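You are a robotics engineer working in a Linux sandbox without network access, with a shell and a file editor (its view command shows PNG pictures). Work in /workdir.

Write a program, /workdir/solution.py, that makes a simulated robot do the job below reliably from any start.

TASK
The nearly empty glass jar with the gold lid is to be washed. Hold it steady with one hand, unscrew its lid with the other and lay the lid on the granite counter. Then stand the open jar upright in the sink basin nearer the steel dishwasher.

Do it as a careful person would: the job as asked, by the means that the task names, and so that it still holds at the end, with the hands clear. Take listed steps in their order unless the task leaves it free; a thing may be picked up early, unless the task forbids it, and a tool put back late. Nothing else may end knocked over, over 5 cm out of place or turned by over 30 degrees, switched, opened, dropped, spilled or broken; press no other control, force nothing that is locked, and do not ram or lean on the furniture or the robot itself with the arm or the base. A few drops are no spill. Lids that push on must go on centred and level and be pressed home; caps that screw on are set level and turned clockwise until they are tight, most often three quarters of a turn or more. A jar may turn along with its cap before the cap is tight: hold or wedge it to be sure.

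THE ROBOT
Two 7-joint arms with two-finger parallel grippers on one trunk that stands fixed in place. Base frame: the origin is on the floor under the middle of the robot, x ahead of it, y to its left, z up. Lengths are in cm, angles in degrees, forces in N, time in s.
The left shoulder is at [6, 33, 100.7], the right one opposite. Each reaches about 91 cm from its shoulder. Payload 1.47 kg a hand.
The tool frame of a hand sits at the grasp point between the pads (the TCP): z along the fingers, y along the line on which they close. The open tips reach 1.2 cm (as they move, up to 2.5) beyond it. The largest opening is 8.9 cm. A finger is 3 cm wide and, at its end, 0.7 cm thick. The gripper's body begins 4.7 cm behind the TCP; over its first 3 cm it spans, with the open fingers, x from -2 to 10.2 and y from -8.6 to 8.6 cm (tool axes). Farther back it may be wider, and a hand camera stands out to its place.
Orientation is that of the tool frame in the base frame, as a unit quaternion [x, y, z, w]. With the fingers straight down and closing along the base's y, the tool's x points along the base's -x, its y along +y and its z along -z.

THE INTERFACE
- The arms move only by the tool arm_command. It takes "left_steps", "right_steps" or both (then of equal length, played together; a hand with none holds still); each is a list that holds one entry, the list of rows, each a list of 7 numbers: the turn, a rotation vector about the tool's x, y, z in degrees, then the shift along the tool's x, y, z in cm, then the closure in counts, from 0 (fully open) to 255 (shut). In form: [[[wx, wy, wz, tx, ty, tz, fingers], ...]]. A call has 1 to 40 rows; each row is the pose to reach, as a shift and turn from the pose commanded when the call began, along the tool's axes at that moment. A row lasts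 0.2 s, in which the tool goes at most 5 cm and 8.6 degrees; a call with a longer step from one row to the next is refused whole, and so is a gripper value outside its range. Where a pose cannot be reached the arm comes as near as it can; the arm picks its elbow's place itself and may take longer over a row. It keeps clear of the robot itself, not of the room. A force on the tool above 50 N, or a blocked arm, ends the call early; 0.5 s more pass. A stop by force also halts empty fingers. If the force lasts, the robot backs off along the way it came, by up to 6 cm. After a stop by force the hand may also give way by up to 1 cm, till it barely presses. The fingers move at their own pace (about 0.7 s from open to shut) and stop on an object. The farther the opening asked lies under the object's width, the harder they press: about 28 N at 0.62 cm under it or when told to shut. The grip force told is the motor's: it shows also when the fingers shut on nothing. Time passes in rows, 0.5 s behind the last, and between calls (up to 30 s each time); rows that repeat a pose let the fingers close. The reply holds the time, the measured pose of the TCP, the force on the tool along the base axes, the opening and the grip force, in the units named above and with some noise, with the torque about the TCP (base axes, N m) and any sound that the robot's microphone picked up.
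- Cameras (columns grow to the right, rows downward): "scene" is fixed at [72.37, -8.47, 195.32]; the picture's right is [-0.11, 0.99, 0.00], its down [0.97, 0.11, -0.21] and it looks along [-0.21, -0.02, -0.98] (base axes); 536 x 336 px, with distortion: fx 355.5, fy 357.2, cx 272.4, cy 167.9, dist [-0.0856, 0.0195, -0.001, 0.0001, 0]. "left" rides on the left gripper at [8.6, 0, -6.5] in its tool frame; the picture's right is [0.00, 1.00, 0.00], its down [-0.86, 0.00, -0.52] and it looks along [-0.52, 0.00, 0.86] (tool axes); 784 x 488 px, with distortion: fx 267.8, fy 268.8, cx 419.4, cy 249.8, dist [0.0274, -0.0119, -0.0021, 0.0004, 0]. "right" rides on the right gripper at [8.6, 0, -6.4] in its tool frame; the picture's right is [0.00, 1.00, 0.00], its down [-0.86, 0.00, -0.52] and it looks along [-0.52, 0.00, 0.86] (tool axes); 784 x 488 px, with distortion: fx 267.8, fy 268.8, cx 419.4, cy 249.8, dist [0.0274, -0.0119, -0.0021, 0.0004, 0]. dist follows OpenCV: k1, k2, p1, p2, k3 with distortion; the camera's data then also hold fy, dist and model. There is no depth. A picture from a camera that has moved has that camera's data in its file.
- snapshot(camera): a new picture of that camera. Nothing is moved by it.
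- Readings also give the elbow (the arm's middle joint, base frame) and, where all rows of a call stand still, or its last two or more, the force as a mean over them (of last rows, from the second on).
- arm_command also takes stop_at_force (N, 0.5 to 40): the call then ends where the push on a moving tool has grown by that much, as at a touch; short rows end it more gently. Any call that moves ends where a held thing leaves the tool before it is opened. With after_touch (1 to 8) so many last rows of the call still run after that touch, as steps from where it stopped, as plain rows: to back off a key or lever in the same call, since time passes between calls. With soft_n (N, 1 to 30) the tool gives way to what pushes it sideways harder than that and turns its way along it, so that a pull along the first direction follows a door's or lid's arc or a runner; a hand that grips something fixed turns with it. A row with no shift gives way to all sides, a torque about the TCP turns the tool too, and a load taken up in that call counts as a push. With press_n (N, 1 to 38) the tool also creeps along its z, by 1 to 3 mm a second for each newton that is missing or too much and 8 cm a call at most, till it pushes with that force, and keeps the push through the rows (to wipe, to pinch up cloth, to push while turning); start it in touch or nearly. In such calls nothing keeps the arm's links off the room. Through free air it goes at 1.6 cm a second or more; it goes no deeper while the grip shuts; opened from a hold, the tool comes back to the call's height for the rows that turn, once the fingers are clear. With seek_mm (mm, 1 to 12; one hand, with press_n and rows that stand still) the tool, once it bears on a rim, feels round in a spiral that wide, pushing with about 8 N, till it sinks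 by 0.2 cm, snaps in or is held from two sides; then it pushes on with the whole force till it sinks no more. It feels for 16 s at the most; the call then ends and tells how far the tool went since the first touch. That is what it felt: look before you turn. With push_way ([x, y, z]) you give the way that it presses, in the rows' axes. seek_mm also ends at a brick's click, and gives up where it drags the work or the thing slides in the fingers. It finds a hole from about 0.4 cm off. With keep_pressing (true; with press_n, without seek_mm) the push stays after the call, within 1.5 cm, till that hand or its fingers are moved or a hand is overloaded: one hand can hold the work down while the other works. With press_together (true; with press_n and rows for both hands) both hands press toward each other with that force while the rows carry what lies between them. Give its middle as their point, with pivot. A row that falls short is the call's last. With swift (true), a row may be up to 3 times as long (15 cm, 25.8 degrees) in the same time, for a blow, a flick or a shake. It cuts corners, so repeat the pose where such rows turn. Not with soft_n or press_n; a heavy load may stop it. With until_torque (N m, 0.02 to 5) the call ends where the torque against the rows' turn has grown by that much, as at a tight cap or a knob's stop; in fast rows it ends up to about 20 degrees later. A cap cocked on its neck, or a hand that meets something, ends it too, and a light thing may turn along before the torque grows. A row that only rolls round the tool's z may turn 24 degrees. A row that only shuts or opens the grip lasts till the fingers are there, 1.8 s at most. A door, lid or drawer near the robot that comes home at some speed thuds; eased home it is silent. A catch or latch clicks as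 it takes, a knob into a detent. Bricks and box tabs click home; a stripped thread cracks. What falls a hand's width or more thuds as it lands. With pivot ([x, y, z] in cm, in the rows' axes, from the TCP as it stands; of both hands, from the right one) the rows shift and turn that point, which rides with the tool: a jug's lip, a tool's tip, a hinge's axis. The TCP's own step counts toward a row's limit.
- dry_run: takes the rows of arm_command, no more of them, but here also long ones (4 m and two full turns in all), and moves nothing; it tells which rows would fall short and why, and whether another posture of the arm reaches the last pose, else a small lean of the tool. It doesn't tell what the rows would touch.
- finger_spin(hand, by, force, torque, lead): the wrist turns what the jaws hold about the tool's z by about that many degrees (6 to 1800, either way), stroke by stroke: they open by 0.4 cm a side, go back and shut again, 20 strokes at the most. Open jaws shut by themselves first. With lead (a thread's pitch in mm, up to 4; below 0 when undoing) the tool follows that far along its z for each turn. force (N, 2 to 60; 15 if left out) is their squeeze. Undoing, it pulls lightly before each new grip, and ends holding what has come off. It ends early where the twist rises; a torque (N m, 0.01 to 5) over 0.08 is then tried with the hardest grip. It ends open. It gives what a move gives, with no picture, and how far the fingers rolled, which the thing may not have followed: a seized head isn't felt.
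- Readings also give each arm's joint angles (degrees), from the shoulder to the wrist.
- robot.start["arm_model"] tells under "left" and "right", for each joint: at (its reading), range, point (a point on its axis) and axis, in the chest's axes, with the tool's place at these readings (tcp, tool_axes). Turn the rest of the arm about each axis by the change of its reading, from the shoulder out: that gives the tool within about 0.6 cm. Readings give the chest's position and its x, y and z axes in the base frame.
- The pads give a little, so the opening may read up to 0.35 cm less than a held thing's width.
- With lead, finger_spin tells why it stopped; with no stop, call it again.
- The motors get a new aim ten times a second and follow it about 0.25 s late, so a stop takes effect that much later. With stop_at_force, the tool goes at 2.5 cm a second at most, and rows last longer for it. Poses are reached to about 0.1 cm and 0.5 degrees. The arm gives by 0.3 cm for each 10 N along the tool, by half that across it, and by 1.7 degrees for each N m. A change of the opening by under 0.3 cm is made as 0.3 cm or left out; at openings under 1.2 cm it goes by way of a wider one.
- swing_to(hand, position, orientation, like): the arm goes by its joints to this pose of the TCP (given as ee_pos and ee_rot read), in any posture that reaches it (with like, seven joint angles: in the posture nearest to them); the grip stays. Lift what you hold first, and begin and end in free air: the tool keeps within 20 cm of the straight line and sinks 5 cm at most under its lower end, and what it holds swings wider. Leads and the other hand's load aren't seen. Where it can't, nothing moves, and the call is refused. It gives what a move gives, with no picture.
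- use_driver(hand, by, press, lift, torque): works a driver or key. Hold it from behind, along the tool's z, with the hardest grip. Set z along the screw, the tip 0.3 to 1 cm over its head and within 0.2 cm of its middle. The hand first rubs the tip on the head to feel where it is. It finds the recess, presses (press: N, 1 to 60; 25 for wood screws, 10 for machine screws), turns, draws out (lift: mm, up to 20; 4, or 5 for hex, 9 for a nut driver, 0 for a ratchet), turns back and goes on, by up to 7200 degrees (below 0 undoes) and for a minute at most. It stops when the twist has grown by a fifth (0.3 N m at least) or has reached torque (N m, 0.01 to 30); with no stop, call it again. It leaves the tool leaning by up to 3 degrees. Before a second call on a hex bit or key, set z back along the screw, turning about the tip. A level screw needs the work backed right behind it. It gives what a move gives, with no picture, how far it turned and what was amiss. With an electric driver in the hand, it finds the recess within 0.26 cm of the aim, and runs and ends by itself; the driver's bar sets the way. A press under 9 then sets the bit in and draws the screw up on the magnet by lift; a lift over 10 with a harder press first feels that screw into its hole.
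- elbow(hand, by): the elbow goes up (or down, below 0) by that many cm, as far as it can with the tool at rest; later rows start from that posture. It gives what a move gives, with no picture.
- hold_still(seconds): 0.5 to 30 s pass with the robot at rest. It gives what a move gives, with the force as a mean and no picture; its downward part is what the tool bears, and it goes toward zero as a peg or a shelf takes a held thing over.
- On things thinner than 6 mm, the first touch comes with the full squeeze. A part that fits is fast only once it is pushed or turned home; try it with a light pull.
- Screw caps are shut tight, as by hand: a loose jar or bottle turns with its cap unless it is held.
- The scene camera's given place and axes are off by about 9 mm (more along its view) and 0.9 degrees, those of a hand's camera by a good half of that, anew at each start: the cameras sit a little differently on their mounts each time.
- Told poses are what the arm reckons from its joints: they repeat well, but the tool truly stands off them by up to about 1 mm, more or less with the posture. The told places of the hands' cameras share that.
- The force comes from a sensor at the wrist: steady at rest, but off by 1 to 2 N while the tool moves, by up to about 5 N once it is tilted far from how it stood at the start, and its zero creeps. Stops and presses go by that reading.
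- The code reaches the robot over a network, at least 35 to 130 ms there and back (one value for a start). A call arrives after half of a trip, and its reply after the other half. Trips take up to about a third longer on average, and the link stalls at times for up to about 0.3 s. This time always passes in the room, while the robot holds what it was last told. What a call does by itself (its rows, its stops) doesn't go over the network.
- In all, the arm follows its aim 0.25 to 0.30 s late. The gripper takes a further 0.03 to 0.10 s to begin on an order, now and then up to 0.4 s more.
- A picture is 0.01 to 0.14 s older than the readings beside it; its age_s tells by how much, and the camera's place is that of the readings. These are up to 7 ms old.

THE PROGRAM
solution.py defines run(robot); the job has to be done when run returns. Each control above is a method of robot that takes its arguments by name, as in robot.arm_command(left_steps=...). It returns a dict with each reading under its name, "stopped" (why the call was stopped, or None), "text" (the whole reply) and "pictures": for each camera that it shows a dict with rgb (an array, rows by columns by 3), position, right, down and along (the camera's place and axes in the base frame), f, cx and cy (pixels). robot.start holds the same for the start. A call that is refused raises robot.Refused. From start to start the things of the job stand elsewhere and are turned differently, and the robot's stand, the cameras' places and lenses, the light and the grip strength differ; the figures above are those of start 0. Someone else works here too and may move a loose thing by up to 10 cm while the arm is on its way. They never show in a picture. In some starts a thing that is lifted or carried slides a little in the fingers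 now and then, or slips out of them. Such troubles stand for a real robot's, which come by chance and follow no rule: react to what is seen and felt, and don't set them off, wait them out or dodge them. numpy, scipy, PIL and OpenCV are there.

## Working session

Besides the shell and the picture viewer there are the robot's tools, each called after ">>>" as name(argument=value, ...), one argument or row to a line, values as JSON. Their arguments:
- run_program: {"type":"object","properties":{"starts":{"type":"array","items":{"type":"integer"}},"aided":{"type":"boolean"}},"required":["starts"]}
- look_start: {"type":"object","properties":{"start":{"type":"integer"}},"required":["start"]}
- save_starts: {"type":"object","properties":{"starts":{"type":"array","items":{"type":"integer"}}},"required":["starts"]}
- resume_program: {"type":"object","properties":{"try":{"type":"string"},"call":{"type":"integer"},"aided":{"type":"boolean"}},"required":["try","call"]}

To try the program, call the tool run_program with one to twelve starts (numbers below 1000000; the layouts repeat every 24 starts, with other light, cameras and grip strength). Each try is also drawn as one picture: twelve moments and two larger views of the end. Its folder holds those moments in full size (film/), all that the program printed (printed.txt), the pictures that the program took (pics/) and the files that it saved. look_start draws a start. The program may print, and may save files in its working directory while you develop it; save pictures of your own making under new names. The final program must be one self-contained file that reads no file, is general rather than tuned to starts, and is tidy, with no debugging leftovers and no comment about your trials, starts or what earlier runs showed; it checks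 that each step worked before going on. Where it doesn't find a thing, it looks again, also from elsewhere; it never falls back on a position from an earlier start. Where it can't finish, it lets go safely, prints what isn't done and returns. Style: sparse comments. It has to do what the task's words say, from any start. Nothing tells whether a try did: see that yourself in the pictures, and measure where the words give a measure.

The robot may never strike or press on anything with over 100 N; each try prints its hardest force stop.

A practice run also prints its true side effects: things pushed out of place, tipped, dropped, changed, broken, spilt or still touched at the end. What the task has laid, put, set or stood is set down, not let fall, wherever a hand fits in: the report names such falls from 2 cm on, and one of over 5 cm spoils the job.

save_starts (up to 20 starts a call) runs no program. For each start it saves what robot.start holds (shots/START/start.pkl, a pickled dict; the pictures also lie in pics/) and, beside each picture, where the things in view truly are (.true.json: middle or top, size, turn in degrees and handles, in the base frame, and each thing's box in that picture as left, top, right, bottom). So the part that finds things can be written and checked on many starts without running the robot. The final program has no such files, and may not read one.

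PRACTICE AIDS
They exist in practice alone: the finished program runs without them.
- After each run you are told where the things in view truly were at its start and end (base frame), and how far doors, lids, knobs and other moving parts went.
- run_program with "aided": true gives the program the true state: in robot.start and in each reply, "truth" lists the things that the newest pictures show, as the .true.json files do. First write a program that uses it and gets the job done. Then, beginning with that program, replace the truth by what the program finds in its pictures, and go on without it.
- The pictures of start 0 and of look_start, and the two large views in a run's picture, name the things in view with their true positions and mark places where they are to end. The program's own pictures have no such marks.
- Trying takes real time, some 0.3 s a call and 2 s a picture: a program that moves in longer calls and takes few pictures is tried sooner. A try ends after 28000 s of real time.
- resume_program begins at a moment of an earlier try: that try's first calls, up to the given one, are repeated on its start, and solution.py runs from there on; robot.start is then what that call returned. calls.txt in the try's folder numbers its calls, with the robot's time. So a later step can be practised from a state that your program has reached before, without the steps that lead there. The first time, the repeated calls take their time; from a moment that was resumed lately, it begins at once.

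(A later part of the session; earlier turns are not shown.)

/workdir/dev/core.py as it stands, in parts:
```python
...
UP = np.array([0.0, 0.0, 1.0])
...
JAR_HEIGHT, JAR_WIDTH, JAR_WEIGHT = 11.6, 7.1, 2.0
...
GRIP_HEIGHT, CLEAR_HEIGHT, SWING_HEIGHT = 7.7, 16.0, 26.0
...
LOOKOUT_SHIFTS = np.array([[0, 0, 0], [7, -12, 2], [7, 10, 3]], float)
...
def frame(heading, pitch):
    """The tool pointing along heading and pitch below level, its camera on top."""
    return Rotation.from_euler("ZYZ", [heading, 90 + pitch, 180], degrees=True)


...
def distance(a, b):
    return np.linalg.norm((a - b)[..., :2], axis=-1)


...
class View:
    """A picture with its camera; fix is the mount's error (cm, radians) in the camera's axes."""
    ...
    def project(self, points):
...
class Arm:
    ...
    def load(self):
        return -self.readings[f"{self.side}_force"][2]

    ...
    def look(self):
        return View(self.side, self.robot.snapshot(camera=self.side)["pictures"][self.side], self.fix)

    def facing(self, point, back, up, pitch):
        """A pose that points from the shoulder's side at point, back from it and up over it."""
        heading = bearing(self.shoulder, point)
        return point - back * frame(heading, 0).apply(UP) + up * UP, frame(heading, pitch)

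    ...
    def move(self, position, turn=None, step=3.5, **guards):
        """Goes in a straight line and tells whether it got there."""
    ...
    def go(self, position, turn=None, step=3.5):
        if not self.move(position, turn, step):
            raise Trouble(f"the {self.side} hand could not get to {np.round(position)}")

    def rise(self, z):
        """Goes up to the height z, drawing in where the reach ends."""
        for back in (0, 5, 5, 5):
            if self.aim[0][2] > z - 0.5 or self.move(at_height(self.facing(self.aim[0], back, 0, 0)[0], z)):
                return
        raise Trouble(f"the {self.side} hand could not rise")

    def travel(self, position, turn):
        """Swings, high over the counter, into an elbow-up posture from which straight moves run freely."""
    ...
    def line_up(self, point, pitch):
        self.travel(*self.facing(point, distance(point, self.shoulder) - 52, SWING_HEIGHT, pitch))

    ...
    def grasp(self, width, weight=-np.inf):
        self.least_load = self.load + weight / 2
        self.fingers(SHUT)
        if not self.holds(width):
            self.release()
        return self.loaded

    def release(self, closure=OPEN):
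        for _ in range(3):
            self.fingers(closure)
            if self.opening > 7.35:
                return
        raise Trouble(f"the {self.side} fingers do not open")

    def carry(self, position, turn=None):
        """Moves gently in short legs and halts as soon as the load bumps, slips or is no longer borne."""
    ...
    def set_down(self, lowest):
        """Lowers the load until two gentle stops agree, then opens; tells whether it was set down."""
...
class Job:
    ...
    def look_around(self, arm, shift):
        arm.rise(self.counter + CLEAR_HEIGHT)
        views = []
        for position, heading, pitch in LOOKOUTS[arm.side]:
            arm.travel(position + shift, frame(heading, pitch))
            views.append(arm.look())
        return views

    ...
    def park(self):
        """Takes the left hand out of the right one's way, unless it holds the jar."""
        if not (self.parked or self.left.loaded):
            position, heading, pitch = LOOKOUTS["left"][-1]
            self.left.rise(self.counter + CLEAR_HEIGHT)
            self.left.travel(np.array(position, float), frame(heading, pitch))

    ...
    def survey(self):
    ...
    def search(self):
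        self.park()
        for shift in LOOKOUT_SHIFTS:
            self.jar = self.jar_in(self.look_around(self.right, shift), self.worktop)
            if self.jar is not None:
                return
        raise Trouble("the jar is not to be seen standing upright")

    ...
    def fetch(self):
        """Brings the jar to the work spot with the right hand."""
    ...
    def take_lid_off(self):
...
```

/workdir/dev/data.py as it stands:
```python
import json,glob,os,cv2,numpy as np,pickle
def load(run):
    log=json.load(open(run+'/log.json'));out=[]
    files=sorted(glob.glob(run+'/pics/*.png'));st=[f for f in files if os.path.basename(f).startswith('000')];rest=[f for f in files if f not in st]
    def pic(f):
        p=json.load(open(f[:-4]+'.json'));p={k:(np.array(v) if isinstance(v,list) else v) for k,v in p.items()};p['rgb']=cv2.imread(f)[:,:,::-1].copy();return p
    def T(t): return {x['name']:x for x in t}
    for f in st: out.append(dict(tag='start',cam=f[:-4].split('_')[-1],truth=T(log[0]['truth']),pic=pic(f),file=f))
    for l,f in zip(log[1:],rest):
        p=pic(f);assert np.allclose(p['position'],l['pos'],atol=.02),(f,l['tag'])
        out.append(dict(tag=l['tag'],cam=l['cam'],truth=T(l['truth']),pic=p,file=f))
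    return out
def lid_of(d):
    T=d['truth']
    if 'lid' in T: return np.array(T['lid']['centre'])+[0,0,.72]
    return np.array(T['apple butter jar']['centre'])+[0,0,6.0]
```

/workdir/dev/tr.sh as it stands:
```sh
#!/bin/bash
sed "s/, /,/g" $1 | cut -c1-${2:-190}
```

```bash
cd /workdir && bash dev/tr.sh runs/018_start42/trace.txt 150 | sed 's/ q \[.*//' | grep -E "carry|set_down|grasp<(fetch|take)" | cut -c1-150 | head -60; for s in 43 39; do echo; bash dev/tr.sh runs/018_start$s/trace.txt 170 | sed 's/ q \[.*//; s/ l\[[^]]*\]//' | grep -A7 -m1 "^[0-9]* grasp<take_from"; done
```

```text
15 grasp<fetch<hold_jar r 19.8 [68.1,-27.1,99.2] F [0.3,0.3,2.5] 6.91 j[68.8,-27.0,97.1] l[68.8,-27.0,102.4] 
16 carry<fetch<hold_jar r 21.1 [68.1,-27.1,100.6] F [0.2,0.3,-2.3] 6.91 j[68.8,-27.0,98.6] l[68.8,-27.0,103.8] 
17 carry<fetch<hold_jar r 23.5 [64.5,-24.6,100.6] F [0.3,0.1,-2.1] 6.91 j[65.3,-24.5,98.6] l[65.3,-24.5,103.9] 
18 carry<fetch<hold_jar r 25.9 [61.0,-22.1,100.6] F [0.4,0.1,-2.2] 6.91 j[61.7,-21.9,98.6] l[61.7,-21.9,103.8] 
19 carry<fetch<hold_jar r 28.4 [57.5,-19.6,100.6] F [0.2,0.4,-2.2] 6.91 j[58.1,-19.5,98.0]4 l[57.8,-19.5,103.3]4 
20 set_down<fetch<hold_jar r 30.1 [57.5,-19.6,99.9] F [0.4,0.3,-0.5] 6.91 j[58.2,-19.5,97.3]3 l[57.9,-19.6,102.5]3 TOUCH
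21 set_down<fetch<hold_jar r 31.5 [57.5,-19.7,99.9] F [0.3,0.5,0.6] 6.91 j[58.2,-19.5,97.3]3 l[57.9,-19.6,102.5]3 TOUCH
22 release<set_down<fetch r 32.5 [57.5,-19.7,99.9] F [0.2,0.4,-0.2] 8.9 j[58.4,-19.4,97.1] l[58.4,-19.4,102.4] 
55 carry<lay_lid<take_lid_off r 91.2 [59.9,-23.2,106.9] F [0.3,0.1,-0.1] 6.02 j[58.4,-19.6,97.2] l[59.7,-23.2,105.7] 
56 carry<lay_lid<take_lid_off r 93.4 [61.4,-26.8,106.9] F [0.2,0.0,-0.1] 6.02 j[58.4,-19.6,97.2] l[61.3,-26.7,105.7] 
57 carry<lay_lid<take_lid_off r 95.6 [62.9,-30.3,106.9] F [0.3,0.1,0.0] 6.02 j[58.4,-19.6,97.2] l[62.8,-30.2,105.7] 
58 carry<lay_lid<take_lid_off r 97.8 [64.5,-33.8,106.9] F [0.4,0.0,-0.1] 5.95 j[58.4,-19.6,97.2] l[64.3,-33.8,106.3] 
59 carry<lay_lid<take_lid_off r 100.1 [64.4,-33.8,103.1] F [0.4,0.1,-0.1] 5.95 j[58.4,-19.6,97.2] l[64.3,-33.7,102.5] 
60 carry<lay_lid<take_lid_off r 102.3 [64.5,-33.8,99.2] F [0.2,0.1,0.0] 5.95 j[58.4,-19.6,97.2] l[64.3,-33.7,98.7] 
61 carry<lay_lid<take_lid_off r 104.5 [64.4,-33.8,95.5] F [0.2,0.0,0.1] 5.95 j[58.4,-19.6,97.2] l[64.3,-33.8,94.9] 
62 set_down<lay_lid<take_lid_off r 107.2 [64.5,-33.8,93.6] F [0.3,-0.2,0.2] 5.95 j[58.4,-19.6,97.2] l[64.3,-33.7,93.0] TOUCH
63 set_down<lay_lid<take_lid_off r 108.3 [64.5,-33.8,93.6] F [0.2,-0.1,0.4] 5.95 j[58.4,-19.6,97.2] l[64.3,-33.7,93.0] TOUCH
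64 release<set_down<lay_lid r 109.3 [64.5,-33.8,93.6] F [0.3,0.0,-0.1] 8.9 j[58.4,-19.6,97.2] l[64.3,-33.7,92.2] 
77 grasp<take_from_above<stand_in_sink l 127.7 [58.1,-19.4,99.2] F [-0.2,0.7,-0.3] 6.94 j[58.4,-19.6,97.2] l[64.3,-33.7,92.2] 
78 carry<carry_to_sink<stand_in_sink l 129.4 [58.1,-19.4,101.7] F [-0.2,0.6,-2.3] 6.94 j[58.4,-19.7,99.6] l[64.3,-33.7,92.2] 
79 carry<carry_to_sink<stand_in_sink l 131.1 [59.2,-17.9,101.8] F [0.0,1.1,0.0] 7.04 j[59.6,-18.2,97.1] l[64.3,-33.7,92.2] TOUCH
80 set_down<carry_to_sink<stand_in_sink l 132.1 [59.2,-17.8,101.8] F [-0.2,1.3,0.3] 6.85 j[59.6,-18.2,97.1] l[64.3,-33.7,92.2] TOUCH
81 release<set_down<carry_to_sink l 133.1 [59.2,-17.8,101.8] F [-0.2,1.2,-0.3] 8.9 j[59.6,-18.2,97.1] l[64.3,-33.7,92.2] 
86 grasp<take_from_above<stand_in_sink l 140.3 [59.4,-18.1,99.2] F [-0.4,1.5,-0.1] 7.04 j[59.6,-18.3,97.2] l[64.3,-33.7,92.2] 
87 carry<carry_to_sink<stand_in_sink l 142.0 [59.3,-18.1,101.7] F [0.1,0.6,-2.1] 7.04 j[59.6,-18.3,99.7] l[64.3,-33.7,92.2] 
88 carry<carry_to_sink<stand_in_sink l 144.5 [61.3,-15.2,101.8] F [-0.4,1.3,2.0] 6.88 j[61.6,-15.5,97.1] l[64.3,-33.7,92.2] TOUCH
89 carry_to_sink<stand_in_sink l 146.5 [59.5,-18.0,101.9] F [1.4,2.2,4.9] 6.88 j[59.7,-18.2,97.2] l[64.3,-33.7,92.2] 
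90 set_down<carry_to_sink<stand_in_sink l 147.6 [59.4,-18.0,101.9] F [1.1,1.2,1.4] 6.88 j[59.7,-18.2,97.2]1 l[64.3,-33.7,92.2] TOUCH
91 release<set_down<carry_to_sink l 148.8 [59.4,-18.1,101.8] F [-0.1,0.8,0.2] 8.9 j[59.7,-18.2,97.1] l[64.3,-33.7,92.2] 
96 grasp<take_from_above<stand_in_sink l 155.8 [59.3,-18.1,99.2] F [0.6,1.4,0.0] 6.91 j[59.6,-18.3,97.2] l[64.3,-33.7,92.2] 
97 carry<carry_to_sink<stand_in_sink l 157.6 [59.4,-18.1,101.6] F [0.1,0.7,-2.1] 6.91 j[59.6,-18.3,99.6] l[64.3,-33.7,92.2] 
98 carry<carry_to_sink<stand_in_sink l 160.2 [62.1,-14.4,101.6] F [0.0,1.0,-2.2] 6.91 j[62.3,-14.6,99.6] l[64.3,-33.7,92.2] 
99 carry<carry_to_sink<stand_in_sink l 162.9 [64.8,-10.6,101.6] F [-0.4,0.6,-1.9] 6.91 j[65.1,-10.8,99.6] l[64.3,-33.7,92.2] 
100 carry<carry_to_sink<stand_in_sink l 165.6 [67.3,-7.2,101.8] F [0.8,1.9,2.2] 6.94 j[67.7,-7.5,98.5]1 l[64.3,-33.7,92.2] TOUCH
101 carry_to_sink<stand_in_sink l 171.8 [59.4,-18.2,101.4] F [0.1,0.6,-0.5] 6.94 j[59.7,-18.6,98.0]1 l[64.3,-33.7,92.2] 
102 set_down<carry_to_sink<stand_in_sink l 173.2 [59.4,-18.2,100.5] F [0.0,0.8,0.3] 6.94 j[59.7,-18.6,97.2]1 l[64.3,-33.7,92.2] TOUCH
103 set_down<carry_to_sink<stand_in_sink l 174.3 [59.4,-18.2,100.5] F [-0.3,1.0,0.2] 6.94 j[59.7,-18.6,97.2]1 l[64.3,-33.7,92.2] TOUCH
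104 release<set_down<carry_to_sink l 175.3 [59.4,-18.2,100.5] F [-0.3,0.8,0.3] 8.9 j[59.7,-18.7,97.1] l[64.3,-33.7,92.2] 
109 grasp<take_from_above<stand_in_sink l 182.6 [59.4,-18.5,99.2] F [-0.5,0.7,0.2] 6.91 j[59.7,-18.7,97.1] l[64.3,-33.7,92.2] 
110 carry<carry_to_sink<stand_in_sink l 184.4 [59.5,-18.5,101.6] F [-0.1,1.6,-1.3] 6.85 j[60.1,-19.1,97.2] l[64.3,-33.7,92.2] 
111 carry<carry_to_sink<stand_in_sink l 187.0 [62.2,-14.6,101.8] F [-0.9,0.5,1.5] 6.75 j[62.8,-15.3,97.2]1 l[64.3,-33.7,92.2] 
112 carry_to_sink<stand_in_sink l 189.6 [59.4,-18.5,101.7] F [0.2,1.2,0.5] 6.75 j[60.0,-19.1,97.2]1 l[64.3,-33.7,92.2] 
113 set_down<carry_to_sink<stand_in_sink l 190.7 [59.4,-18.5,101.7] F [-0.1,1.1,0.3] 6.75 j[60.0,-19.1,97.2]1 l[64.3,-33.7,92.2] TOUCH
114 release<set_down<carry_to_sink l 191.7 [59.5,-18.5,101.7] F [0.1,0.8,-0.1] 8.9 j[59.9,-19.2,97.1] l[64.3,-33.7,92.2] 
119 grasp<take_from_above<stand_in_sink l 198.9 [59.7,-19.1,99.2] F [0.1,0.8,-0.1] 7.04 j[59.8,-19.2,97.1] l[64.3,-33.7,92.2] 
120 carry<carry_to_sink<stand_in_sink l 200.6 [59.7,-19.0,101.7] F [-0.2,0.9,-2.0] 7.04 j[59.8,-19.2,99.7] l[64.3,-33.7,92.2] 
121 carry<carry_to_sink<stand_in_sink l 203.2 [62.4,-15.1,101.6] F [-0.3,0.7,-1.9] 7.04 j[62.5,-15.2,99.6] l[64.3,-33.7,92.2] 
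122 carry<carry_to_sink<stand_in_sink l 205.8 [65.1,-11.2,101.6] F [-0.1,0.7,-2.1] 7.04 j[65.2,-11.3,99.6] l[64.3,-33.7,92.2] 
123 carry<carry_to_sink<stand_in_sink l 208.4 [67.7,-7.3,101.6] F [0.1,1.1,-2.0] 7.04 j[67.9,-7.4,99.5] l[64.3,-33.7,92.2] 
124 carry<carry_to_sink<stand_in_sink l 211.2 [70.4,-3.3,101.5] F [0.1,1.1,-2.5] 7.04 j[70.6,-3.4,99.5] l[64.3,-33.7,92.2] 
125 carry<carry_to_sink<stand_in_sink l 213.8 [73.1,0.7,101.5] F [-0.4,0.8,-2.0] 7.04 j[73.3,0.6,99.5] l[64.3,-33.7,92.2] 
126 carry<carry_to_sink<stand_in_sink l 216.4 [75.8,4.6,101.5] F [-0.2,0.6,-1.8] 7.04 j[76.0,4.5,99.5] l[64.3,-33.7,92.2] 
127 carry<carry_to_sink<stand_in_sink l 218.6 [75.8,4.6,97.7] F [-0.3,0.8,-1.6] 7.04 j[76.0,4.5,95.6] l[64.3,-33.7,92.2] 
128 carry<carry_to_sink<stand_in_sink l 220.8 [75.8,4.6,93.7] F [0.0,0.8,-1.8] 7.04 j[76.0,4.5,91.7] l[64.3,-33.7,92.2] 
129 carry<carry_to_sink<stand_in_sink l 223.1 [75.8,4.5,89.9] F [0.3,0.7,-2.1] 7.04 j[76.0,4.4,87.9] l[64.3,-33.7,92.2] 
130 carry<carry_to_sink<stand_in_sink l 225.3 [75.7,4.5,86.0] F [0.1,0.8,-1.8] 7.04 j[76.0,4.4,84.0] l[64.3,-33.7,92.2] 
131 set_down<carry_to_sink<stand_in_sink l 229.7 [75.8,4.5,82.2] F [0.2,0.7,-1.2] 7.04 j[76.0,4.4,80.2] l[64.3,-33.7,92.2] TOUCH
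132 set_down<carry_to_sink<stand_in_sink l 231.0 [75.8,4.5,82.2] F [0.5,0.3,0.3] 7.04 j[76.1,4.4,80.2] l[64.3,-33.7,92.2] TOUCH
133 release<set_down<carry_to_sink l 232.0 [75.8,4.5,82.2] F [0.1,0.6,0.5] 8.9 j[76.1,4.4,80.1] l[64.3,-33.7,92.2] 

94 grasp<take_from_above<stand_in_sink l 167.4 [57.6,-14.4,99.2] F [1.0,0.1,0.3] 6.97 j[57.7,-14.6,97.1] 
95 carry<carry_to_sink<stand_in_sink l 169.3 [57.6,-14.4,101.7] F [1.2,-0.2,-2.1] 6.97 j[57.8,-14.6,99.7] 
96 carry<carry_to_sink<stand_in_sink l 172.0 [60.6,-10.4,101.7] F [1.2,-0.1,-1.9] 6.97 j[60.8,-10.5,99.7] 
97 carry<carry_to_sink<stand_in_sink l 174.7 [63.5,-6.3,101.6] F [0.7,-0.2,-1.9] 6.92 j[63.7,-6.5,99.0]1 
98 carry<carry_to_sink<stand_in_sink l 177.4 [66.5,-2.3,101.7] F [0.8,-0.3,-2.1] 6.92 j[66.7,-2.5,99.1]1 
99 carry<carry_to_sink<stand_in_sink l 180.0 [69.5,1.6,101.7] F [1.0,-0.2,-2.2] 6.92 j[69.7,1.5,99.1]1 
100 carry<carry_to_sink<stand_in_sink l 182.7 [72.5,5.6,101.6] F [0.8,-0.1,-1.9] 6.92 j[72.6,5.5,99.0]1 
101 carry<carry_to_sink<stand_in_sink l 185.4 [75.4,9.6,101.7] F [0.6,-0.5,-1.9] 6.92 j[75.6,9.5,99.1]2 

89 grasp<take_from_above<stand_in_sink l 141.2 [57.6,-19.0,99.3] F [-0.2,-0.1,-0.4] 7.0 j[57.8,-19.3,97.2] 
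90 carry<carry_to_sink<stand_in_sink l 143.0 [57.6,-19.1,101.9] F [-0.3,-0.5,-2.4] 7.0 j[57.8,-19.3,99.7] 
91 carry<carry_to_sink<stand_in_sink l 145.6 [60.6,-15.1,101.8] F [-0.3,-0.5,-2.4] 7.0 j[60.8,-15.3,99.7] 
92 carry<carry_to_sink<stand_in_sink l 148.2 [63.6,-11.2,101.7] F [-0.4,-0.5,-2.1] 7.0 j[63.8,-11.4,99.6] 
93 carry<carry_to_sink<stand_in_sink l 150.8 [66.6,-7.2,101.7] F [-0.4,-0.5,-2.5] 7.0 j[66.8,-7.4,99.6] 
94 carry<carry_to_sink<stand_in_sink l 153.4 [69.5,-3.3,101.8] F [-0.1,-0.8,-2.4] 7.0 j[69.8,-3.5,99.7] 
95 carry<carry_to_sink<stand_in_sink l 156.1 [72.5,0.7,101.8] F [-0.4,-0.7,-2.2] 7.0 j[72.7,0.5,99.6] 
96 carry<carry_to_sink<stand_in_sink l 158.7 [75.5,4.6,101.7] F [-0.3,-0.5,-2.5] 7.0 j[75.7,4.4,99.6] 
```

```bash
cd /workdir && cat > dev/ev.sh <<'E'
#!/bin/bash
# compact list of the steps of a try
for d in "$@"; do echo "== $d"; awk '{print $2}' $d/trace.txt | sed 's/<take_lid_off//; s/<hold_jar//; s/<stand_in_sink//; s/.*<//' | uniq -c | awk '{printf "%s:%s ", $2, $1}'; echo; cat $d/printed.txt | grep -v "^Done"; done
E
bash dev/ev.sh runs/018_*; for s in 43 39; do echo; bash dev/tr.sh runs/018_start$s/trace.txt 170 | sed 's/ q \[.*//; s/ l\[[^]]*\]//' | grep -E "(grasp|carry|set_down)<fetch"; done
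```

```text
== runs/018_start11
survey:8 fetch:18 steady:11 look:1 unscrew:18 lay_lid:10 watch:4 look:1 release:1 stand_in_sink:2 look_down:2 take_from_above:3 carry_to_sink:14 look_down:2 
== runs/018_start39
survey:8 fetch:28 steady:11 look:1 unscrew:18 lay_lid:10 watch:4 look:1 release:1 stand_in_sink:2 look_down:2 take_from_above:3 carry_to_sink:14 look_down:2 
== runs/018_start41
survey:8 fetch:19 steady:11 look:1 unscrew:18 lay_lid:10 watch:4 look:1 release:1 stand_in_sink:2 look_down:2 take_from_above:3 carry_to_sink:14 look_down:2 
== runs/018_start42
survey:8 fetch:16 steady:11 look:1 unscrew:18 lay_lid:10 watch:4 look:1 release:1 stand_in_sink:2 look_down:2 take_from_above:3 carry_to_sink:4 look_down:2 take_from_above:3 carry_to_sink:5 look_down:2 take_from_above:3 carry_to_sink:8 look_down:2 take_from_above:3 carry_to_sink:5 look_down:2 take_from_above:3 carry_to_sink:14 look_down:2 
== runs/018_start43
survey:8 fetch:33 steady:11 look:1 unscrew:18 lay_lid:10 watch:4 look:1 release:1 stand_in_sink:2 look_down:2 take_from_above:3 carry_to_sink:14 look_down:2 
== runs/018_start8
survey:8 fetch:19 steady:11 look:1 unscrew:18 lay_lid:10 watch:4 look:1 release:1 stand_in_sink:2 look_down:2 take_from_above:3 carry_to_sink:14 look_down:2 

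15 grasp<fetch<hold_jar r 24.2 [87.4,-25.2,99.1] F [-0.5,-0.5,-0.8] 6.92 j[87.8,-25.2,97.1] 
16 carry<fetch<hold_jar r 25.5 [87.3,-25.2,100.7] F [-0.5,-0.2,-0.8] 6.92 j[88.0,-25.2,97.2] 
17 set_down<fetch<hold_jar r 27.0 [87.3,-25.2,100.7] F [-0.2,-0.1,-0.4] 6.92 j[88.0,-25.2,97.2] TOUCH
18 release<set_down<fetch r 28.1 [87.3,-25.2,100.7] F [-0.3,-0.2,-1.1] 8.88 j[88.0,-25.2,97.1] 
28 grasp<fetch<hold_jar r 42.5 [87.5,-25.2,99.2] F [-0.5,-0.4,-1.0] 6.92 j[88.0,-25.2,97.1] 
29 carry<fetch<hold_jar r 43.9 [87.5,-25.2,100.7] F [-0.1,-0.5,-3.6] 6.92 j[88.0,-25.2,98.7] 
30 carry<fetch<hold_jar r 46.5 [83.2,-23.7,100.7] F [-0.2,-0.3,-3.0] 6.92 j[83.7,-23.7,98.7] 
31 carry<fetch<hold_jar r 49.4 [78.8,-22.2,100.7] F [-0.3,-0.3,-2.8] 6.92 j[79.3,-22.2,98.7] 
32 carry<fetch<hold_jar r 52.1 [74.5,-20.7,100.7] F [-0.4,-0.4,-3.1] 6.92 j[75.0,-20.6,98.7] 
33 carry<fetch<hold_jar r 54.9 [70.2,-19.1,100.8] F [-0.2,-0.4,-3.2] 6.92 j[70.6,-19.0,98.7] 
34 carry<fetch<hold_jar r 57.6 [65.9,-17.7,100.7] F [-0.2,-0.7,-3.0] 6.92 j[66.4,-17.6,98.6] 
35 carry<fetch<hold_jar r 60.4 [61.6,-16.2,100.7] F [-0.3,-0.4,-3.1] 6.92 j[62.0,-16.0,98.7] 
36 carry<fetch<hold_jar r 63.1 [57.2,-14.7,100.7] F [0.0,-0.3,-3.1] 6.92 j[57.7,-14.5,98.7] 
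37 set_down<fetch<hold_jar r 65.6 [57.3,-14.7,99.2] F [-0.5,0.0,-1.2] 6.92 j[57.7,-14.5,97.2] TOUCH
38 set_down<fetch<hold_jar r 66.8 [57.2,-14.7,99.2] F [-0.1,-0.1,-0.3] 6.92 j[57.7,-14.5,97.1] TOUCH
39 release<set_down<fetch r 68.0 [57.2,-14.7,99.2] F [-0.6,-0.2,-0.6] 8.88 j[57.7,-14.5,97.1] 

15 grasp<fetch<hold_jar r 19.6 [67.7,-25.8,99.3] F [3.0,2.1,0.5] 7.0 j[68.2,-25.7,97.1] 
16 carry<fetch<hold_jar r 21.0 [67.7,-25.8,100.8] F [3.1,1.9,-1.4] 7.0 j[68.2,-25.8,98.6] 
17 carry<fetch<hold_jar r 24.0 [64.2,-23.6,101.0] F [3.6,1.4,3.4] 7.0 j[64.8,-23.5,97.2] 
18 set_down<fetch<hold_jar r 25.2 [64.2,-23.6,101.0] F [3.5,1.7,1.6] 7.0 j[64.8,-23.5,97.2] TOUCH
19 release<set_down<fetch r 26.2 [64.2,-23.6,101.0] F [3.0,2.2,1.0] 8.83 j[64.8,-23.5,97.1] 
29 grasp<fetch<hold_jar r 37.7 [64.3,-23.6,99.4] F [2.9,2.2,3.4] 6.96 j[64.8,-23.5,97.1] 
30 carry<fetch<hold_jar r 39.1 [64.3,-23.6,100.8] F [3.2,2.2,-1.2] 6.96 j[64.8,-23.5,98.6] 
31 carry<fetch<hold_jar r 41.5 [60.8,-21.4,100.8] F [2.7,2.1,-1.3] 6.96 j[61.3,-21.3,98.6] 
32 carry<fetch<hold_jar r 43.9 [57.2,-19.1,100.9] F [2.6,1.7,0.9] 7.0 j[57.9,-18.9,97.2] 
33 set_down<fetch<hold_jar r 45.1 [57.2,-19.1,100.9] F [3.0,1.9,1.1] 7.0 j[58.0,-18.9,97.2] TOUCH
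34 release<set_down<fetch r 46.1 [57.2,-19.1,100.9] F [2.8,2.3,0.8] 8.83 j[58.0,-18.9,97.1] 
```

```bash
cd /workdir && python3 - <<'E'
import pickle,glob
f=sorted(glob.glob('shots/*/start.pkl'))[0]; s=pickle.load(open(f,'rb'))
m=s['arm_model']['right']
print([ (j['range']) for j in m['joints']] if 'joints' in m else m)
E
cat > dev/lay.py <<'E'

def stand_up(self, middle, heading):
    arm = self.right
    turn = frame(heading, 100)
    arm.rise(self.counter + CLEAR_HEIGHT)
    arm.travel(arm.facing(middle, distance(middle, arm.shoulder) - 48, SWING_HEIGHT - 3.6, 0)[0], turn)
    arm.go(middle + UP * 8)
    arm.look()
    arm.move(middle + UP * 0.3, step=0.5, stop_at_force=6)
    if arm.grasp(JAR_WIDTH) and arm.carry(arm.aim[0] + UP * 3):
        arm.move(*arm.facing(self.work, 0, 9, 100), step=2)
        arm.move(*arm.facing(self.work, 0, 9, 10))
    arm.set_down(self.counter + 2)
    arm.go(arm.facing(arm.aim[0], 3, 8, 0)[0], step=2)


def run(robot):
    job = Job(robot)
    job.survey()
    rng = np.random.default_rng(int(abs(robot.start['left_ee_pos'][0] * 1e3 + job.jar[0] * 100)))
    closed = rng.random() < 0.25
    arm = job.right
    if closed:
        job.fetch()
    else:
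        job.take_lid_off()
        job.left.release()
        job.left.go(*job.left.facing(job.jar, 8, 7, 3))
        job.park()
    arm.line_up(job.jar, 20)
    arm.go(*arm.facing(job.jar, 7, 14, 20))
    arm.go(*arm.facing(job.jar, 5, 7, 10))
    arm.go(*arm.facing(job.jar, 0, 6.5, 10), step=1.5)
    arm.grasp(JAR_WIDTH)
    arm.go(*arm.facing(job.jar, 0, 10, 10))
    arm.go(*arm.facing(job.jar, 0, 10, 100))
    psi = rng.uniform(-150, 150)
    P = job.work + [rng.uniform(1, 11), rng.uniform(-1, 1), 8]
    print('lay', closed, psi, P)
    arm.move(P, frame(psi, 100), step=2)
    arm.set_down(job.counter + 2)
    arm.rise(job.counter + 16)
    for shift in LOOKOUT_SHIFTS:
        job.look_around(arm, shift)
    r = robot.snapshot(camera='right')
    T = {t['name']: t for t in r['truth']}
    j = T['apple butter jar']; print(j)
    stand_up(job, np.array(j['centre']) + 0.85 * frame(psi, 0).apply(UP), psi)
    job.search()
    print(job.jar - job.work)
E
cat dev/core.py dev/lay.py dev/wrap.py > solution.py
```

```text
{'at': [69.17, -31.91, -24.91, 90.84, -14.58, 117.72, -139.24], 'range': [[-175.0, 175.0], [-116.0, 118.0], [-175.0, 175.0], [-3.0, 181.0], [-175.0, 175.0], [-95.0, 178.0], [-175.0, 175.0]], 'point': [[6.0, -33.0, 0.0], [6.0, -33.0, 0.0], [0.49, -47.48, 24.87], [4.0, -44.48, 27.39], [25.57, -28.48, 50.01], [25.57, -28.48, 50.01], [31.34, -23.51, 40.33]], 'axis': [[0.0, 0.0, 1.0], [-0.9347, 0.3555, 0.0], [-0.1879, -0.4941, 0.8489], [-0.7206, 0.6566, 0.2227], [0.6701, 0.577, 0.4669], [-0.6525, 0.7578, 0.0], [0.0014, 0.0013, -1.0]], 'slides': [False, False, False, False, False, False, False], 'tcp': [31.36, -23.49, 25.35], 'tool_axes': [[-1.0, 0.0004, -0.0014], [0.0004, 1.0, 0.0013], [0.0014, 0.0013, -1.0]]}
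```

>>> run_program(
  starts=[13,14,15,16],
  aided=true,
)

```text
start 13: the program crashed; ended at 123 s after 76 calls; force stops 0; side effects: apple butter jar tipped; picture: runs/019_start13/film.png
truly, at the start (base frame, cm): apple butter jar middle [62.3, -36.9, 97.1], turned -80.0 degrees; disposer sink top [81.7, 7.5, 74.5], turned 0.0 degrees
truly, at the end (base frame, cm): apple butter jar middle [60.0, -23.8, 95.1], turned -81.0 degrees; disposer sink top [81.7, 7.5, 74.5], turned 0.0 degrees; lid middle [54.9, -24.6, 95.1], turned -81.0 degrees; yellow rag middle [72.4, 27.4, 91.5], its own corners [[64.3, 24.6, 88.4], [79.8, 24.4, 88.1], [80.4, 30.3, 89.6], [64.8, 30.6, 89.4]], 47% lying open; loofah scrubber middle [84.0, 27.6, 93.8]
lay True -47.94731583089073 [ 62.10026523 -23.40884647  99.3998084 ]
{'name': 'apple butter jar', 'centre': [58.6, -20.5, 97.1], 'size': [7.2, 7.2, 11.3], 'yaw': -122.0, 'tilt': 0, 'foot_top_z': [91.5, 102.8]}
Traceback (most recent call last):
  File "solution.py", line 831, in run
    try: _run(Proxy())
         ~~~~^^^^^^^^^
  File "solution.py", line 805, in run
    job.search()
    ~~~~~~~~~~^^
  File "solution.py", line 543, in search
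    raise Trouble("the jar is not to be seen standing upright")
<run_path>.Trouble: the jar is not to be seen standing upright

start 14: the program ran to its end; ended at 213 s after 120 calls; force stops 0; side effects: none; picture: runs/019_start14/film.png
truly, at the start (base frame, cm): apple butter jar middle [74.3, -25.0, 97.1], turned -44.0 degrees; disposer sink top [81.7, 7.5, 74.5], turned 0.0 degrees; lid middle [74.3, -25.0, 102.4], turned -45.0 degrees
truly, at the end (base frame, cm): apple butter jar middle [58.0, -24.0, 97.1], turned -38.0 degrees; disposer sink top [81.7, 7.5, 74.5], turned 0.0 degrees; lid middle [63.6, -38.2, 92.2], turned -82.0 degrees; yellow rag middle [72.4, 27.4, 91.5], its own corners [[64.3, 24.6, 88.4], [79.8, 24.4, 88.1], [80.4, 30.3, 89.6], [64.8, 30.6, 89.4]], 47% lying open; loofah scrubber middle [84.0, 27.6, 93.8]
lay False -111.9060342787084 [ 64.75317442 -23.71245061  99.54700369]
{'name': 'apple butter jar', 'centre': [64.9, -22.8, 95.1], 'size': [7.2, 7.2, 11.3], 'yaw': 158.0, 'tilt': 90, 'foot_top_z': [90.0, 100.2]}
[ 0.3 -0.1  0. ]

start 15: the program ran to its end; ended at 113 s after 69 calls; force stops 0; side effects: none; picture: runs/019_start15/film.png
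truly, at the start (base frame, cm): apple butter jar middle [68.2, -25.7, 97.1], turned -161.0 degrees; disposer sink top [81.7, 12.5, 74.5], turned 0.0 degrees; lid middle [68.2, -25.7, 102.4], turned -161.0 degrees
truly, at the end (base frame, cm): apple butter jar middle [58.4, -19.4, 97.1], turned -151.0 degrees; disposer sink top [81.7, 12.5, 74.5], turned 0.0 degrees; lid middle [58.4, -19.4, 102.4], turned -151.0 degrees; yellow rag middle [72.4, 32.4, 91.5], its own corners [[64.3, 29.6, 88.4], [79.8, 29.4, 88.1], [80.4, 35.3, 89.6], [64.8, 35.6, 89.4]], 47% lying open; loofah scrubber middle [84.0, 32.6, 93.8]
lay True -47.8982834214402 [ 65.17277582 -19.27093081  99.33216069]
{'name': 'apple butter jar', 'centre': [64.6, -18.8, 95.1], 'size': [7.2, 7.2, 11.3], 'yaw': -139.0, 'tilt': 90, 'foot_top_z': [90.7, 99.5]}
[0.40717731 0.11201915 0.        ]

start 16: the program crashed; ended at 173 s after 104 calls; force stops 0; side effects: apple butter jar tipped; picture: runs/019_start16/film.png
truly, at the start (base frame, cm): apple butter jar middle [71.7, -30.6, 97.1], turned 113.0 degrees; disposer sink top [81.7, 7.5, 74.5], turned 0.0 degrees
truly, at the end (base frame, cm): apple butter jar middle [68.8, -25.0, 95.1], turned 132.0 degrees; disposer sink top [81.7, 7.5, 74.5], turned 0.0 degrees; lid middle [64.8, -38.2, 92.2], turned 78.0 degrees; yellow rag middle [72.4, 27.4, 91.5], its own corners [[64.3, 24.6, 88.4], [79.8, 24.4, 88.1], [80.4, 30.3, 89.6], [64.8, 30.6, 89.4]], 47% lying open; squeezed lemon half middle [104.7, -11.8, 94.3], turned -50.0 degrees; loofah scrubber middle [84.0, 27.6, 93.8]; paper towel roll middle [110.3, -24.2, 106.7], turned 0.0 degrees
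lay False 42.1536657975939 [ 69.2072161  -24.08510244  99.50325108]
{'name': 'apple butter jar', 'centre': [68.8, -25.0, 95.1], 'size': [7.2, 7.2, 11.3], 'yaw': 132.0, 'tilt': 90, 'foot_top_z': [90.2, 99.9]}
Traceback (most recent call last):
  File "solution.py", line 831, in run
    try: _run(Proxy())
         ~~~~^^^^^^^^^
  File "solution.py", line 804, in run
    stand_up(job, np.array(j['centre']) + 0.85 * frame(psi, 0).apply(UP), psi)
    ~~~~~~~~^^^^^^^^^^^^^^^^^^^^^^^^^^^^^^^^^^^^^^^^^^^^^^^^^^^^^^^^^^^^^^^^^^
  File "solution.py", line 763, in stand_up
    arm.go(middle + UP * 8)
    ~~~~~~^^^^^^^^^^^^^^^^^
  File "solution.py", line 383, in go
    raise Trouble(f"the {self.side} hand could not get to {np.round(position)}")
<run_path>.Trouble: the right hand could not get to [ 69. -24. 103.]
```

```bash
cd /workdir && bash dev/tr.sh runs/019_start13/trace.txt 220 | sed -n 24,62p | grep -v look | cut -c1-200; echo; bash dev/tr.sh runs/019_start16/trace.txt 260 | tail -4;  bash dev/tr.sh runs/019_start14/trace.txt 200 | grep stand_up
```

```text
24 rise<fetch r 37.9 [51.0,-25.3,107.4] F [-0.7,-0.5,-1.7] 8.88 j[58.5,-24.0,97.1] l[58.5,-24.0,102.4]  q [8,-32,-1,162,-9,-12,7]
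25 travel<line_up r 39.3 [51.0,-25.2,117.4] F [-0.6,-0.7,-2.2] 8.88 j[58.5,-24.0,97.1] l[58.5,-24.0,102.4]  q [13,-39,-4,149,-8,8,6]
26 travel<line_up r 41.1 [57.2,-24.2,117.4] F [-0.6,-0.6,-2.0] 8.88 j[58.5,-24.0,97.1] l[58.5,-24.0,102.4]  q [14,-23,5,141,47,-10,-41]
27 _run_code<_run_module_as_main r 42.7 [51.5,-25.1,105.4] F [-1.0,-0.1,-1.5] 8.88 j[58.5,-24.0,97.1] l[58.5,-24.0,102.4]  q [46,-25,-25,164,26,-36,-27]
28 _run_code<_run_module_as_main r 44.1 [53.5,-24.9,98.4] F [-0.7,-0.6,-1.3] 8.88 j[58.5,-24.0,97.1] l[58.5,-24.0,102.4]  q [55,16,-48,162,-4,-73,13]
29 _run_code<_run_module_as_main r 45.6 [58.4,-23.9,97.9] F [-1.0,-1.0,-1.9] 8.88 j[58.5,-24.0,97.1] l[58.5,-24.0,102.4]  q [51,24,-45,152,-4,-70,18]
30 grasp r 47.8 [58.4,-24.0,97.9] F [-0.4,-1.0,-1.5] 6.92 j[58.5,-24.0,97.2] l[58.5,-24.0,102.4]  q [51,24,-45,152,-4,-70,18]
31 _run_code<_run_module_as_main r 49.7 [58.5,-23.9,101.4] F [-0.8,-0.4,-1.7] 6.96 j[59.6,-23.8,97.3]2 l[59.8,-23.8,102.6]2  q [54,14,-48,153,-5,-63,12]
32 _run_code<_run_module_as_main r 53.5 [58.5,-24.0,101.4] F [0.5,0.5,-1.7] 6.88 j[56.3,-24.4,97.4]7 l[57.0,-24.3,102.6]7  q [-8,21,22,82,-7,89,5]
33 _run_code<_run_module_as_main r 55.9 [62.2,-23.8,101.4] F [-3.9,-6.0,25.6] 6.84 j[60.4,-21.8,97.7]22 l[61.8,-23.2,102.5]22  q [-4,25,14,76,2,85,56]
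34 set_down r 57.0 [62.4,-23.8,101.2] F [0.0,0.5,-1.7] 6.92 j[60.5,-21.9,97.7]22 l[62.0,-23.0,102.6]22 TOUCH q [-4,25,14,77,2,84,57]
35 release<set_down r 58.9 [62.4,-23.8,101.3] F [-0.2,0.7,0.2] 8.84 j[58.6,-20.5,97.1] l[58.6,-20.5,102.4]  q [-4,25,14,77,2,84,57]
36 rise r 60.1 [62.4,-23.8,107.4] F [0.0,0.9,0.3] 8.84 j[58.6,-20.5,97.1] l[58.6,-20.5,102.4]  q [-3,27,14,64,2,95,58]
50 _run_code<_run_module_as_main r j[58.6,-20.5,97.1] l[58.6,-20.5,102.4]
51 travel<stand_up r 80.5 [52.9,-22.6,119.5] F [0.1,0.6,0.3] 8.84 j[58.6,-20.5,97.1] l[58.6,-20.5,102.4]  q [-3,13,14,63,6,110,60]
52 stand_up r 82.3 [59.2,-21.1,105.1] F [-0.1,0.7,0.3] 8.84 j[58.6,-20.5,97.1] l[58.6,-20.5,102.4]  q [-2,19,14,79,4,88,59]
54 stand_up r 86.1 [59.2,-21.2,98.8] F [0.0,0.4,1.2] 8.84 j[58.6,-20.5,97.1] l[58.6,-20.5,102.4] TOUCH q [-4,19,16,89,3,78,58]
55 grasp<stand_up r 87.8 [59.1,-21.1,98.8] F [0.1,0.8,0.0] 6.96 j[58.5,-20.5,97.2] l[58.5,-20.5,102.4]  q [-4,19,16,90,3,77,58]
56 carry<stand_up r 89.8 [59.2,-21.1,101.8] F [0.1,0.5,-2.2] 6.96 j[58.6,-20.5,100.1] l[58.6,-20.5,105.3]  q [-4,18,16,85,4,82,59]
57 stand_up r 92.2 [58.4,-23.9,100.4] F [0.1,0.5,-1.8] 6.96 j[57.5,-24.1,98.7] l[57.5,-24.1,103.9]  q [-7,21,21,84,-7,87,5]
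58 stand_up r 95.5 [58.4,-23.9,100.4] F [-1.0,-0.7,-3.4] 6.96 j[60.0,-23.7,99.4]89 l[54.8,-24.6,99.5]89  q [41,14,-34,153,-3,-65,9]
59 set_down<stand_up r 100.0 [58.4,-23.9,96.0] F [-0.9,-0.8,-1.9] 6.96 j[60.0,-23.7,95.0]90 l[54.8,-24.6,95.1]90 TOUCH q [38,25,-31,151,-2,-74,13]
60 set_down<stand_up r 101.2 [58.4,-23.9,95.9] F [0.2,-0.8,-2.1] 6.96 j[60.0,-23.7,95.0]90 l[54.8,-24.6,95.0]90 TOUCH q [38,26,-31,151,-2,-74,14]
61 release<set_down<stand_up r 102.6 [58.4,-23.9,95.9] F [-0.6,-0.6,-1.6] 8.88 j[60.0,-23.8,95.1]90 l[54.9,-24.6,95.1]90  q [38,25,-31,151,-2,-73,13]
62 stand_up r 104.4 [55.5,-24.4,103.9] F [-0.9,-0.9,-1.6] 8.88 j[60.0,-23.8,95.1]90 l[54.9,-24.6,95.1]90  q [43,0,-32,159,1,-59,0]

101 look<look_around r j[68.8,-25.0,95.1]90 l[64.8,-38.2,92.2]
102 _run_code<_run_module_as_main r j[68.8,-25.0,95.1]90 l[64.8,-38.2,92.2]
103 travel<stand_up r 170.8 [53.5,-26.5,117.5] F [-0.1,0.1,0.3] 8.88 j[68.8,-25.0,95.1]90 l[64.8,-38.2,92.2]  q [14,14,-4,63,-5,111,-34]
104 stand_up r 173.0 [67.1,-24.8,105.2] F [-0.4,0.3,0.4] 8.88 j[68.8,-25.0,95.1]90 l[64.8,-38.2,92.2]  right hand out of reach,approached as far as the arm can: row 7 (row 7: the arm is stretched; short by 3.1 cm and 0.0 degrees) q [11,54,-4,20,-2,114,-35]
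103 travel<stand_up r 180.1 [53.4,-25.4,117.5] F [0.3,-1.0,-0.7] 8.88 j[64.9,-22.8,95.1]90 l[63.6,-38.2,92.2]  q [6,0,-1,84,9,92,117]
104 stand_up r 182.2 [64.5,-23.6,103.0] F [0.2,-0.8,-0.2] 8.88 j[64.9,-22.8,95.1]90 l[63.6,-38.2,92.2]  q [6,19,-1,83,10,73,115]
105 look<stand_up r j[64.9,-22.8,95.1]90 l[63.6,-38.2,92.2]
106 stand_up r 186.1 [64.6,-23.6,95.4] F [0.3,-1.1,-0.1] 8.88 j[64.9,-22.8,95.1]90 l[63.6,-38.2,92.2]  q [7,21,-1,93,10,62,113]
107 grasp<stand_up r 187.9 [64.6,-23.7,95.4] F [0.3,-1.2,0.0] 6.96 j[64.9,-22.9,95.0]90 l[63.6,-38.2,92.2]  q [7,21,-1,94,11,62,113]
108 carry<stand_up r 189.9 [64.6,-23.6,98.4] F [0.1,-0.7,-2.3] 6.96 j[64.9,-22.8,98.1]90 l[63.6,-38.2,92.2]  q [7,20,-1,90,10,66,114]
109 stand_up r 194.0 [57.7,-24.0,100.6] F [0.3,0.0,-1.7] 6.96 j[56.8,-24.2,100.2]90 l[63.6,-38.2,92.2]  q [-3,19,16,86,-5,86,4]
110 stand_up r 197.2 [57.7,-24.0,100.5] F [-1.7,-5.0,-0.9] 6.96 j[58.0,-24.0,99.7]1 l[63.6,-38.2,92.2]  q [37,12,-29,154,-3,-65,6]
111 set_down<stand_up r 200.4 [57.7,-24.0,98.0] F [-3.2,-5.4,2.4] 6.96 j[58.1,-24.0,97.2] l[63.6,-38.2,92.2] TOUCH q [36,19,-28,153,-3,-71,9]
112 set_down<stand_up r 201.5 [57.7,-24.0,98.0] F [-3.3,-5.3,2.7] 6.96 j[58.0,-24.0,97.1] l[63.6,-38.2,92.2] TOUCH q [36,19,-28,154,-3,-71,9]
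113 release<set_down<stand_up r 202.6 [57.7,-24.0,98.0] F [-1.5,-5.0,0.7] 8.88 j[58.0,-24.0,97.1] l[63.6,-38.2,92.2]  q [36,19,-28,154,-3,-71,9]
114 stand_up r 204.4 [54.8,-24.5,106.0] F [-1.4,-5.1,0.7] 8.88 j[58.0,-24.0,97.1] l[63.6,-38.2,92.2]  q [38,-7,-27,160,2,-54,-4]
```

```bash
cd /workdir && cat > dev/lcrop.py <<'E'
import sys; sys.path.insert(0,'dev')
from data import load
import core, numpy as np, cv2
rows=[]
for run in sys.argv[1:]:
  D=load(run); ims=[]
  for d in D:
    j=d['truth'].get('apple butter jar')
    if j and (j.get('tilt') or 0)>60:
        v=core.View(d['cam'],d['pic']); u=v.project(np.array(j['centre']))
        dist=np.linalg.norm(v.origin-j['centre']); r=int(268*9/dist)
        im=cv2.copyMakeBorder(d['pic']['rgb'],300,300,300,300,cv2.BORDER_CONSTANT)
        x,y=int(u[0])+300,int(u[1])+300
        if x<0: continue
        c=cv2.resize(im[y-r:y+r,x-r:x+r],(240,240),interpolation=cv2.INTER_CUBIC)[:,:,::-1].copy()
        cv2.putText(c,run[-7:]+d['file'][-13:-10]+' %d'%dist,(3,14),0,.5,(0,255,0),1); ims.append(c)
  ims=(ims+[ims[0]*0]*6)[:6]; rows.append(np.hstack(ims))
cv2.imwrite('dev/m.png',np.vstack(rows))
E
python3 dev/lcrop.py runs/019_start1{3,4,5,6}
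```

```text
(no output)
```

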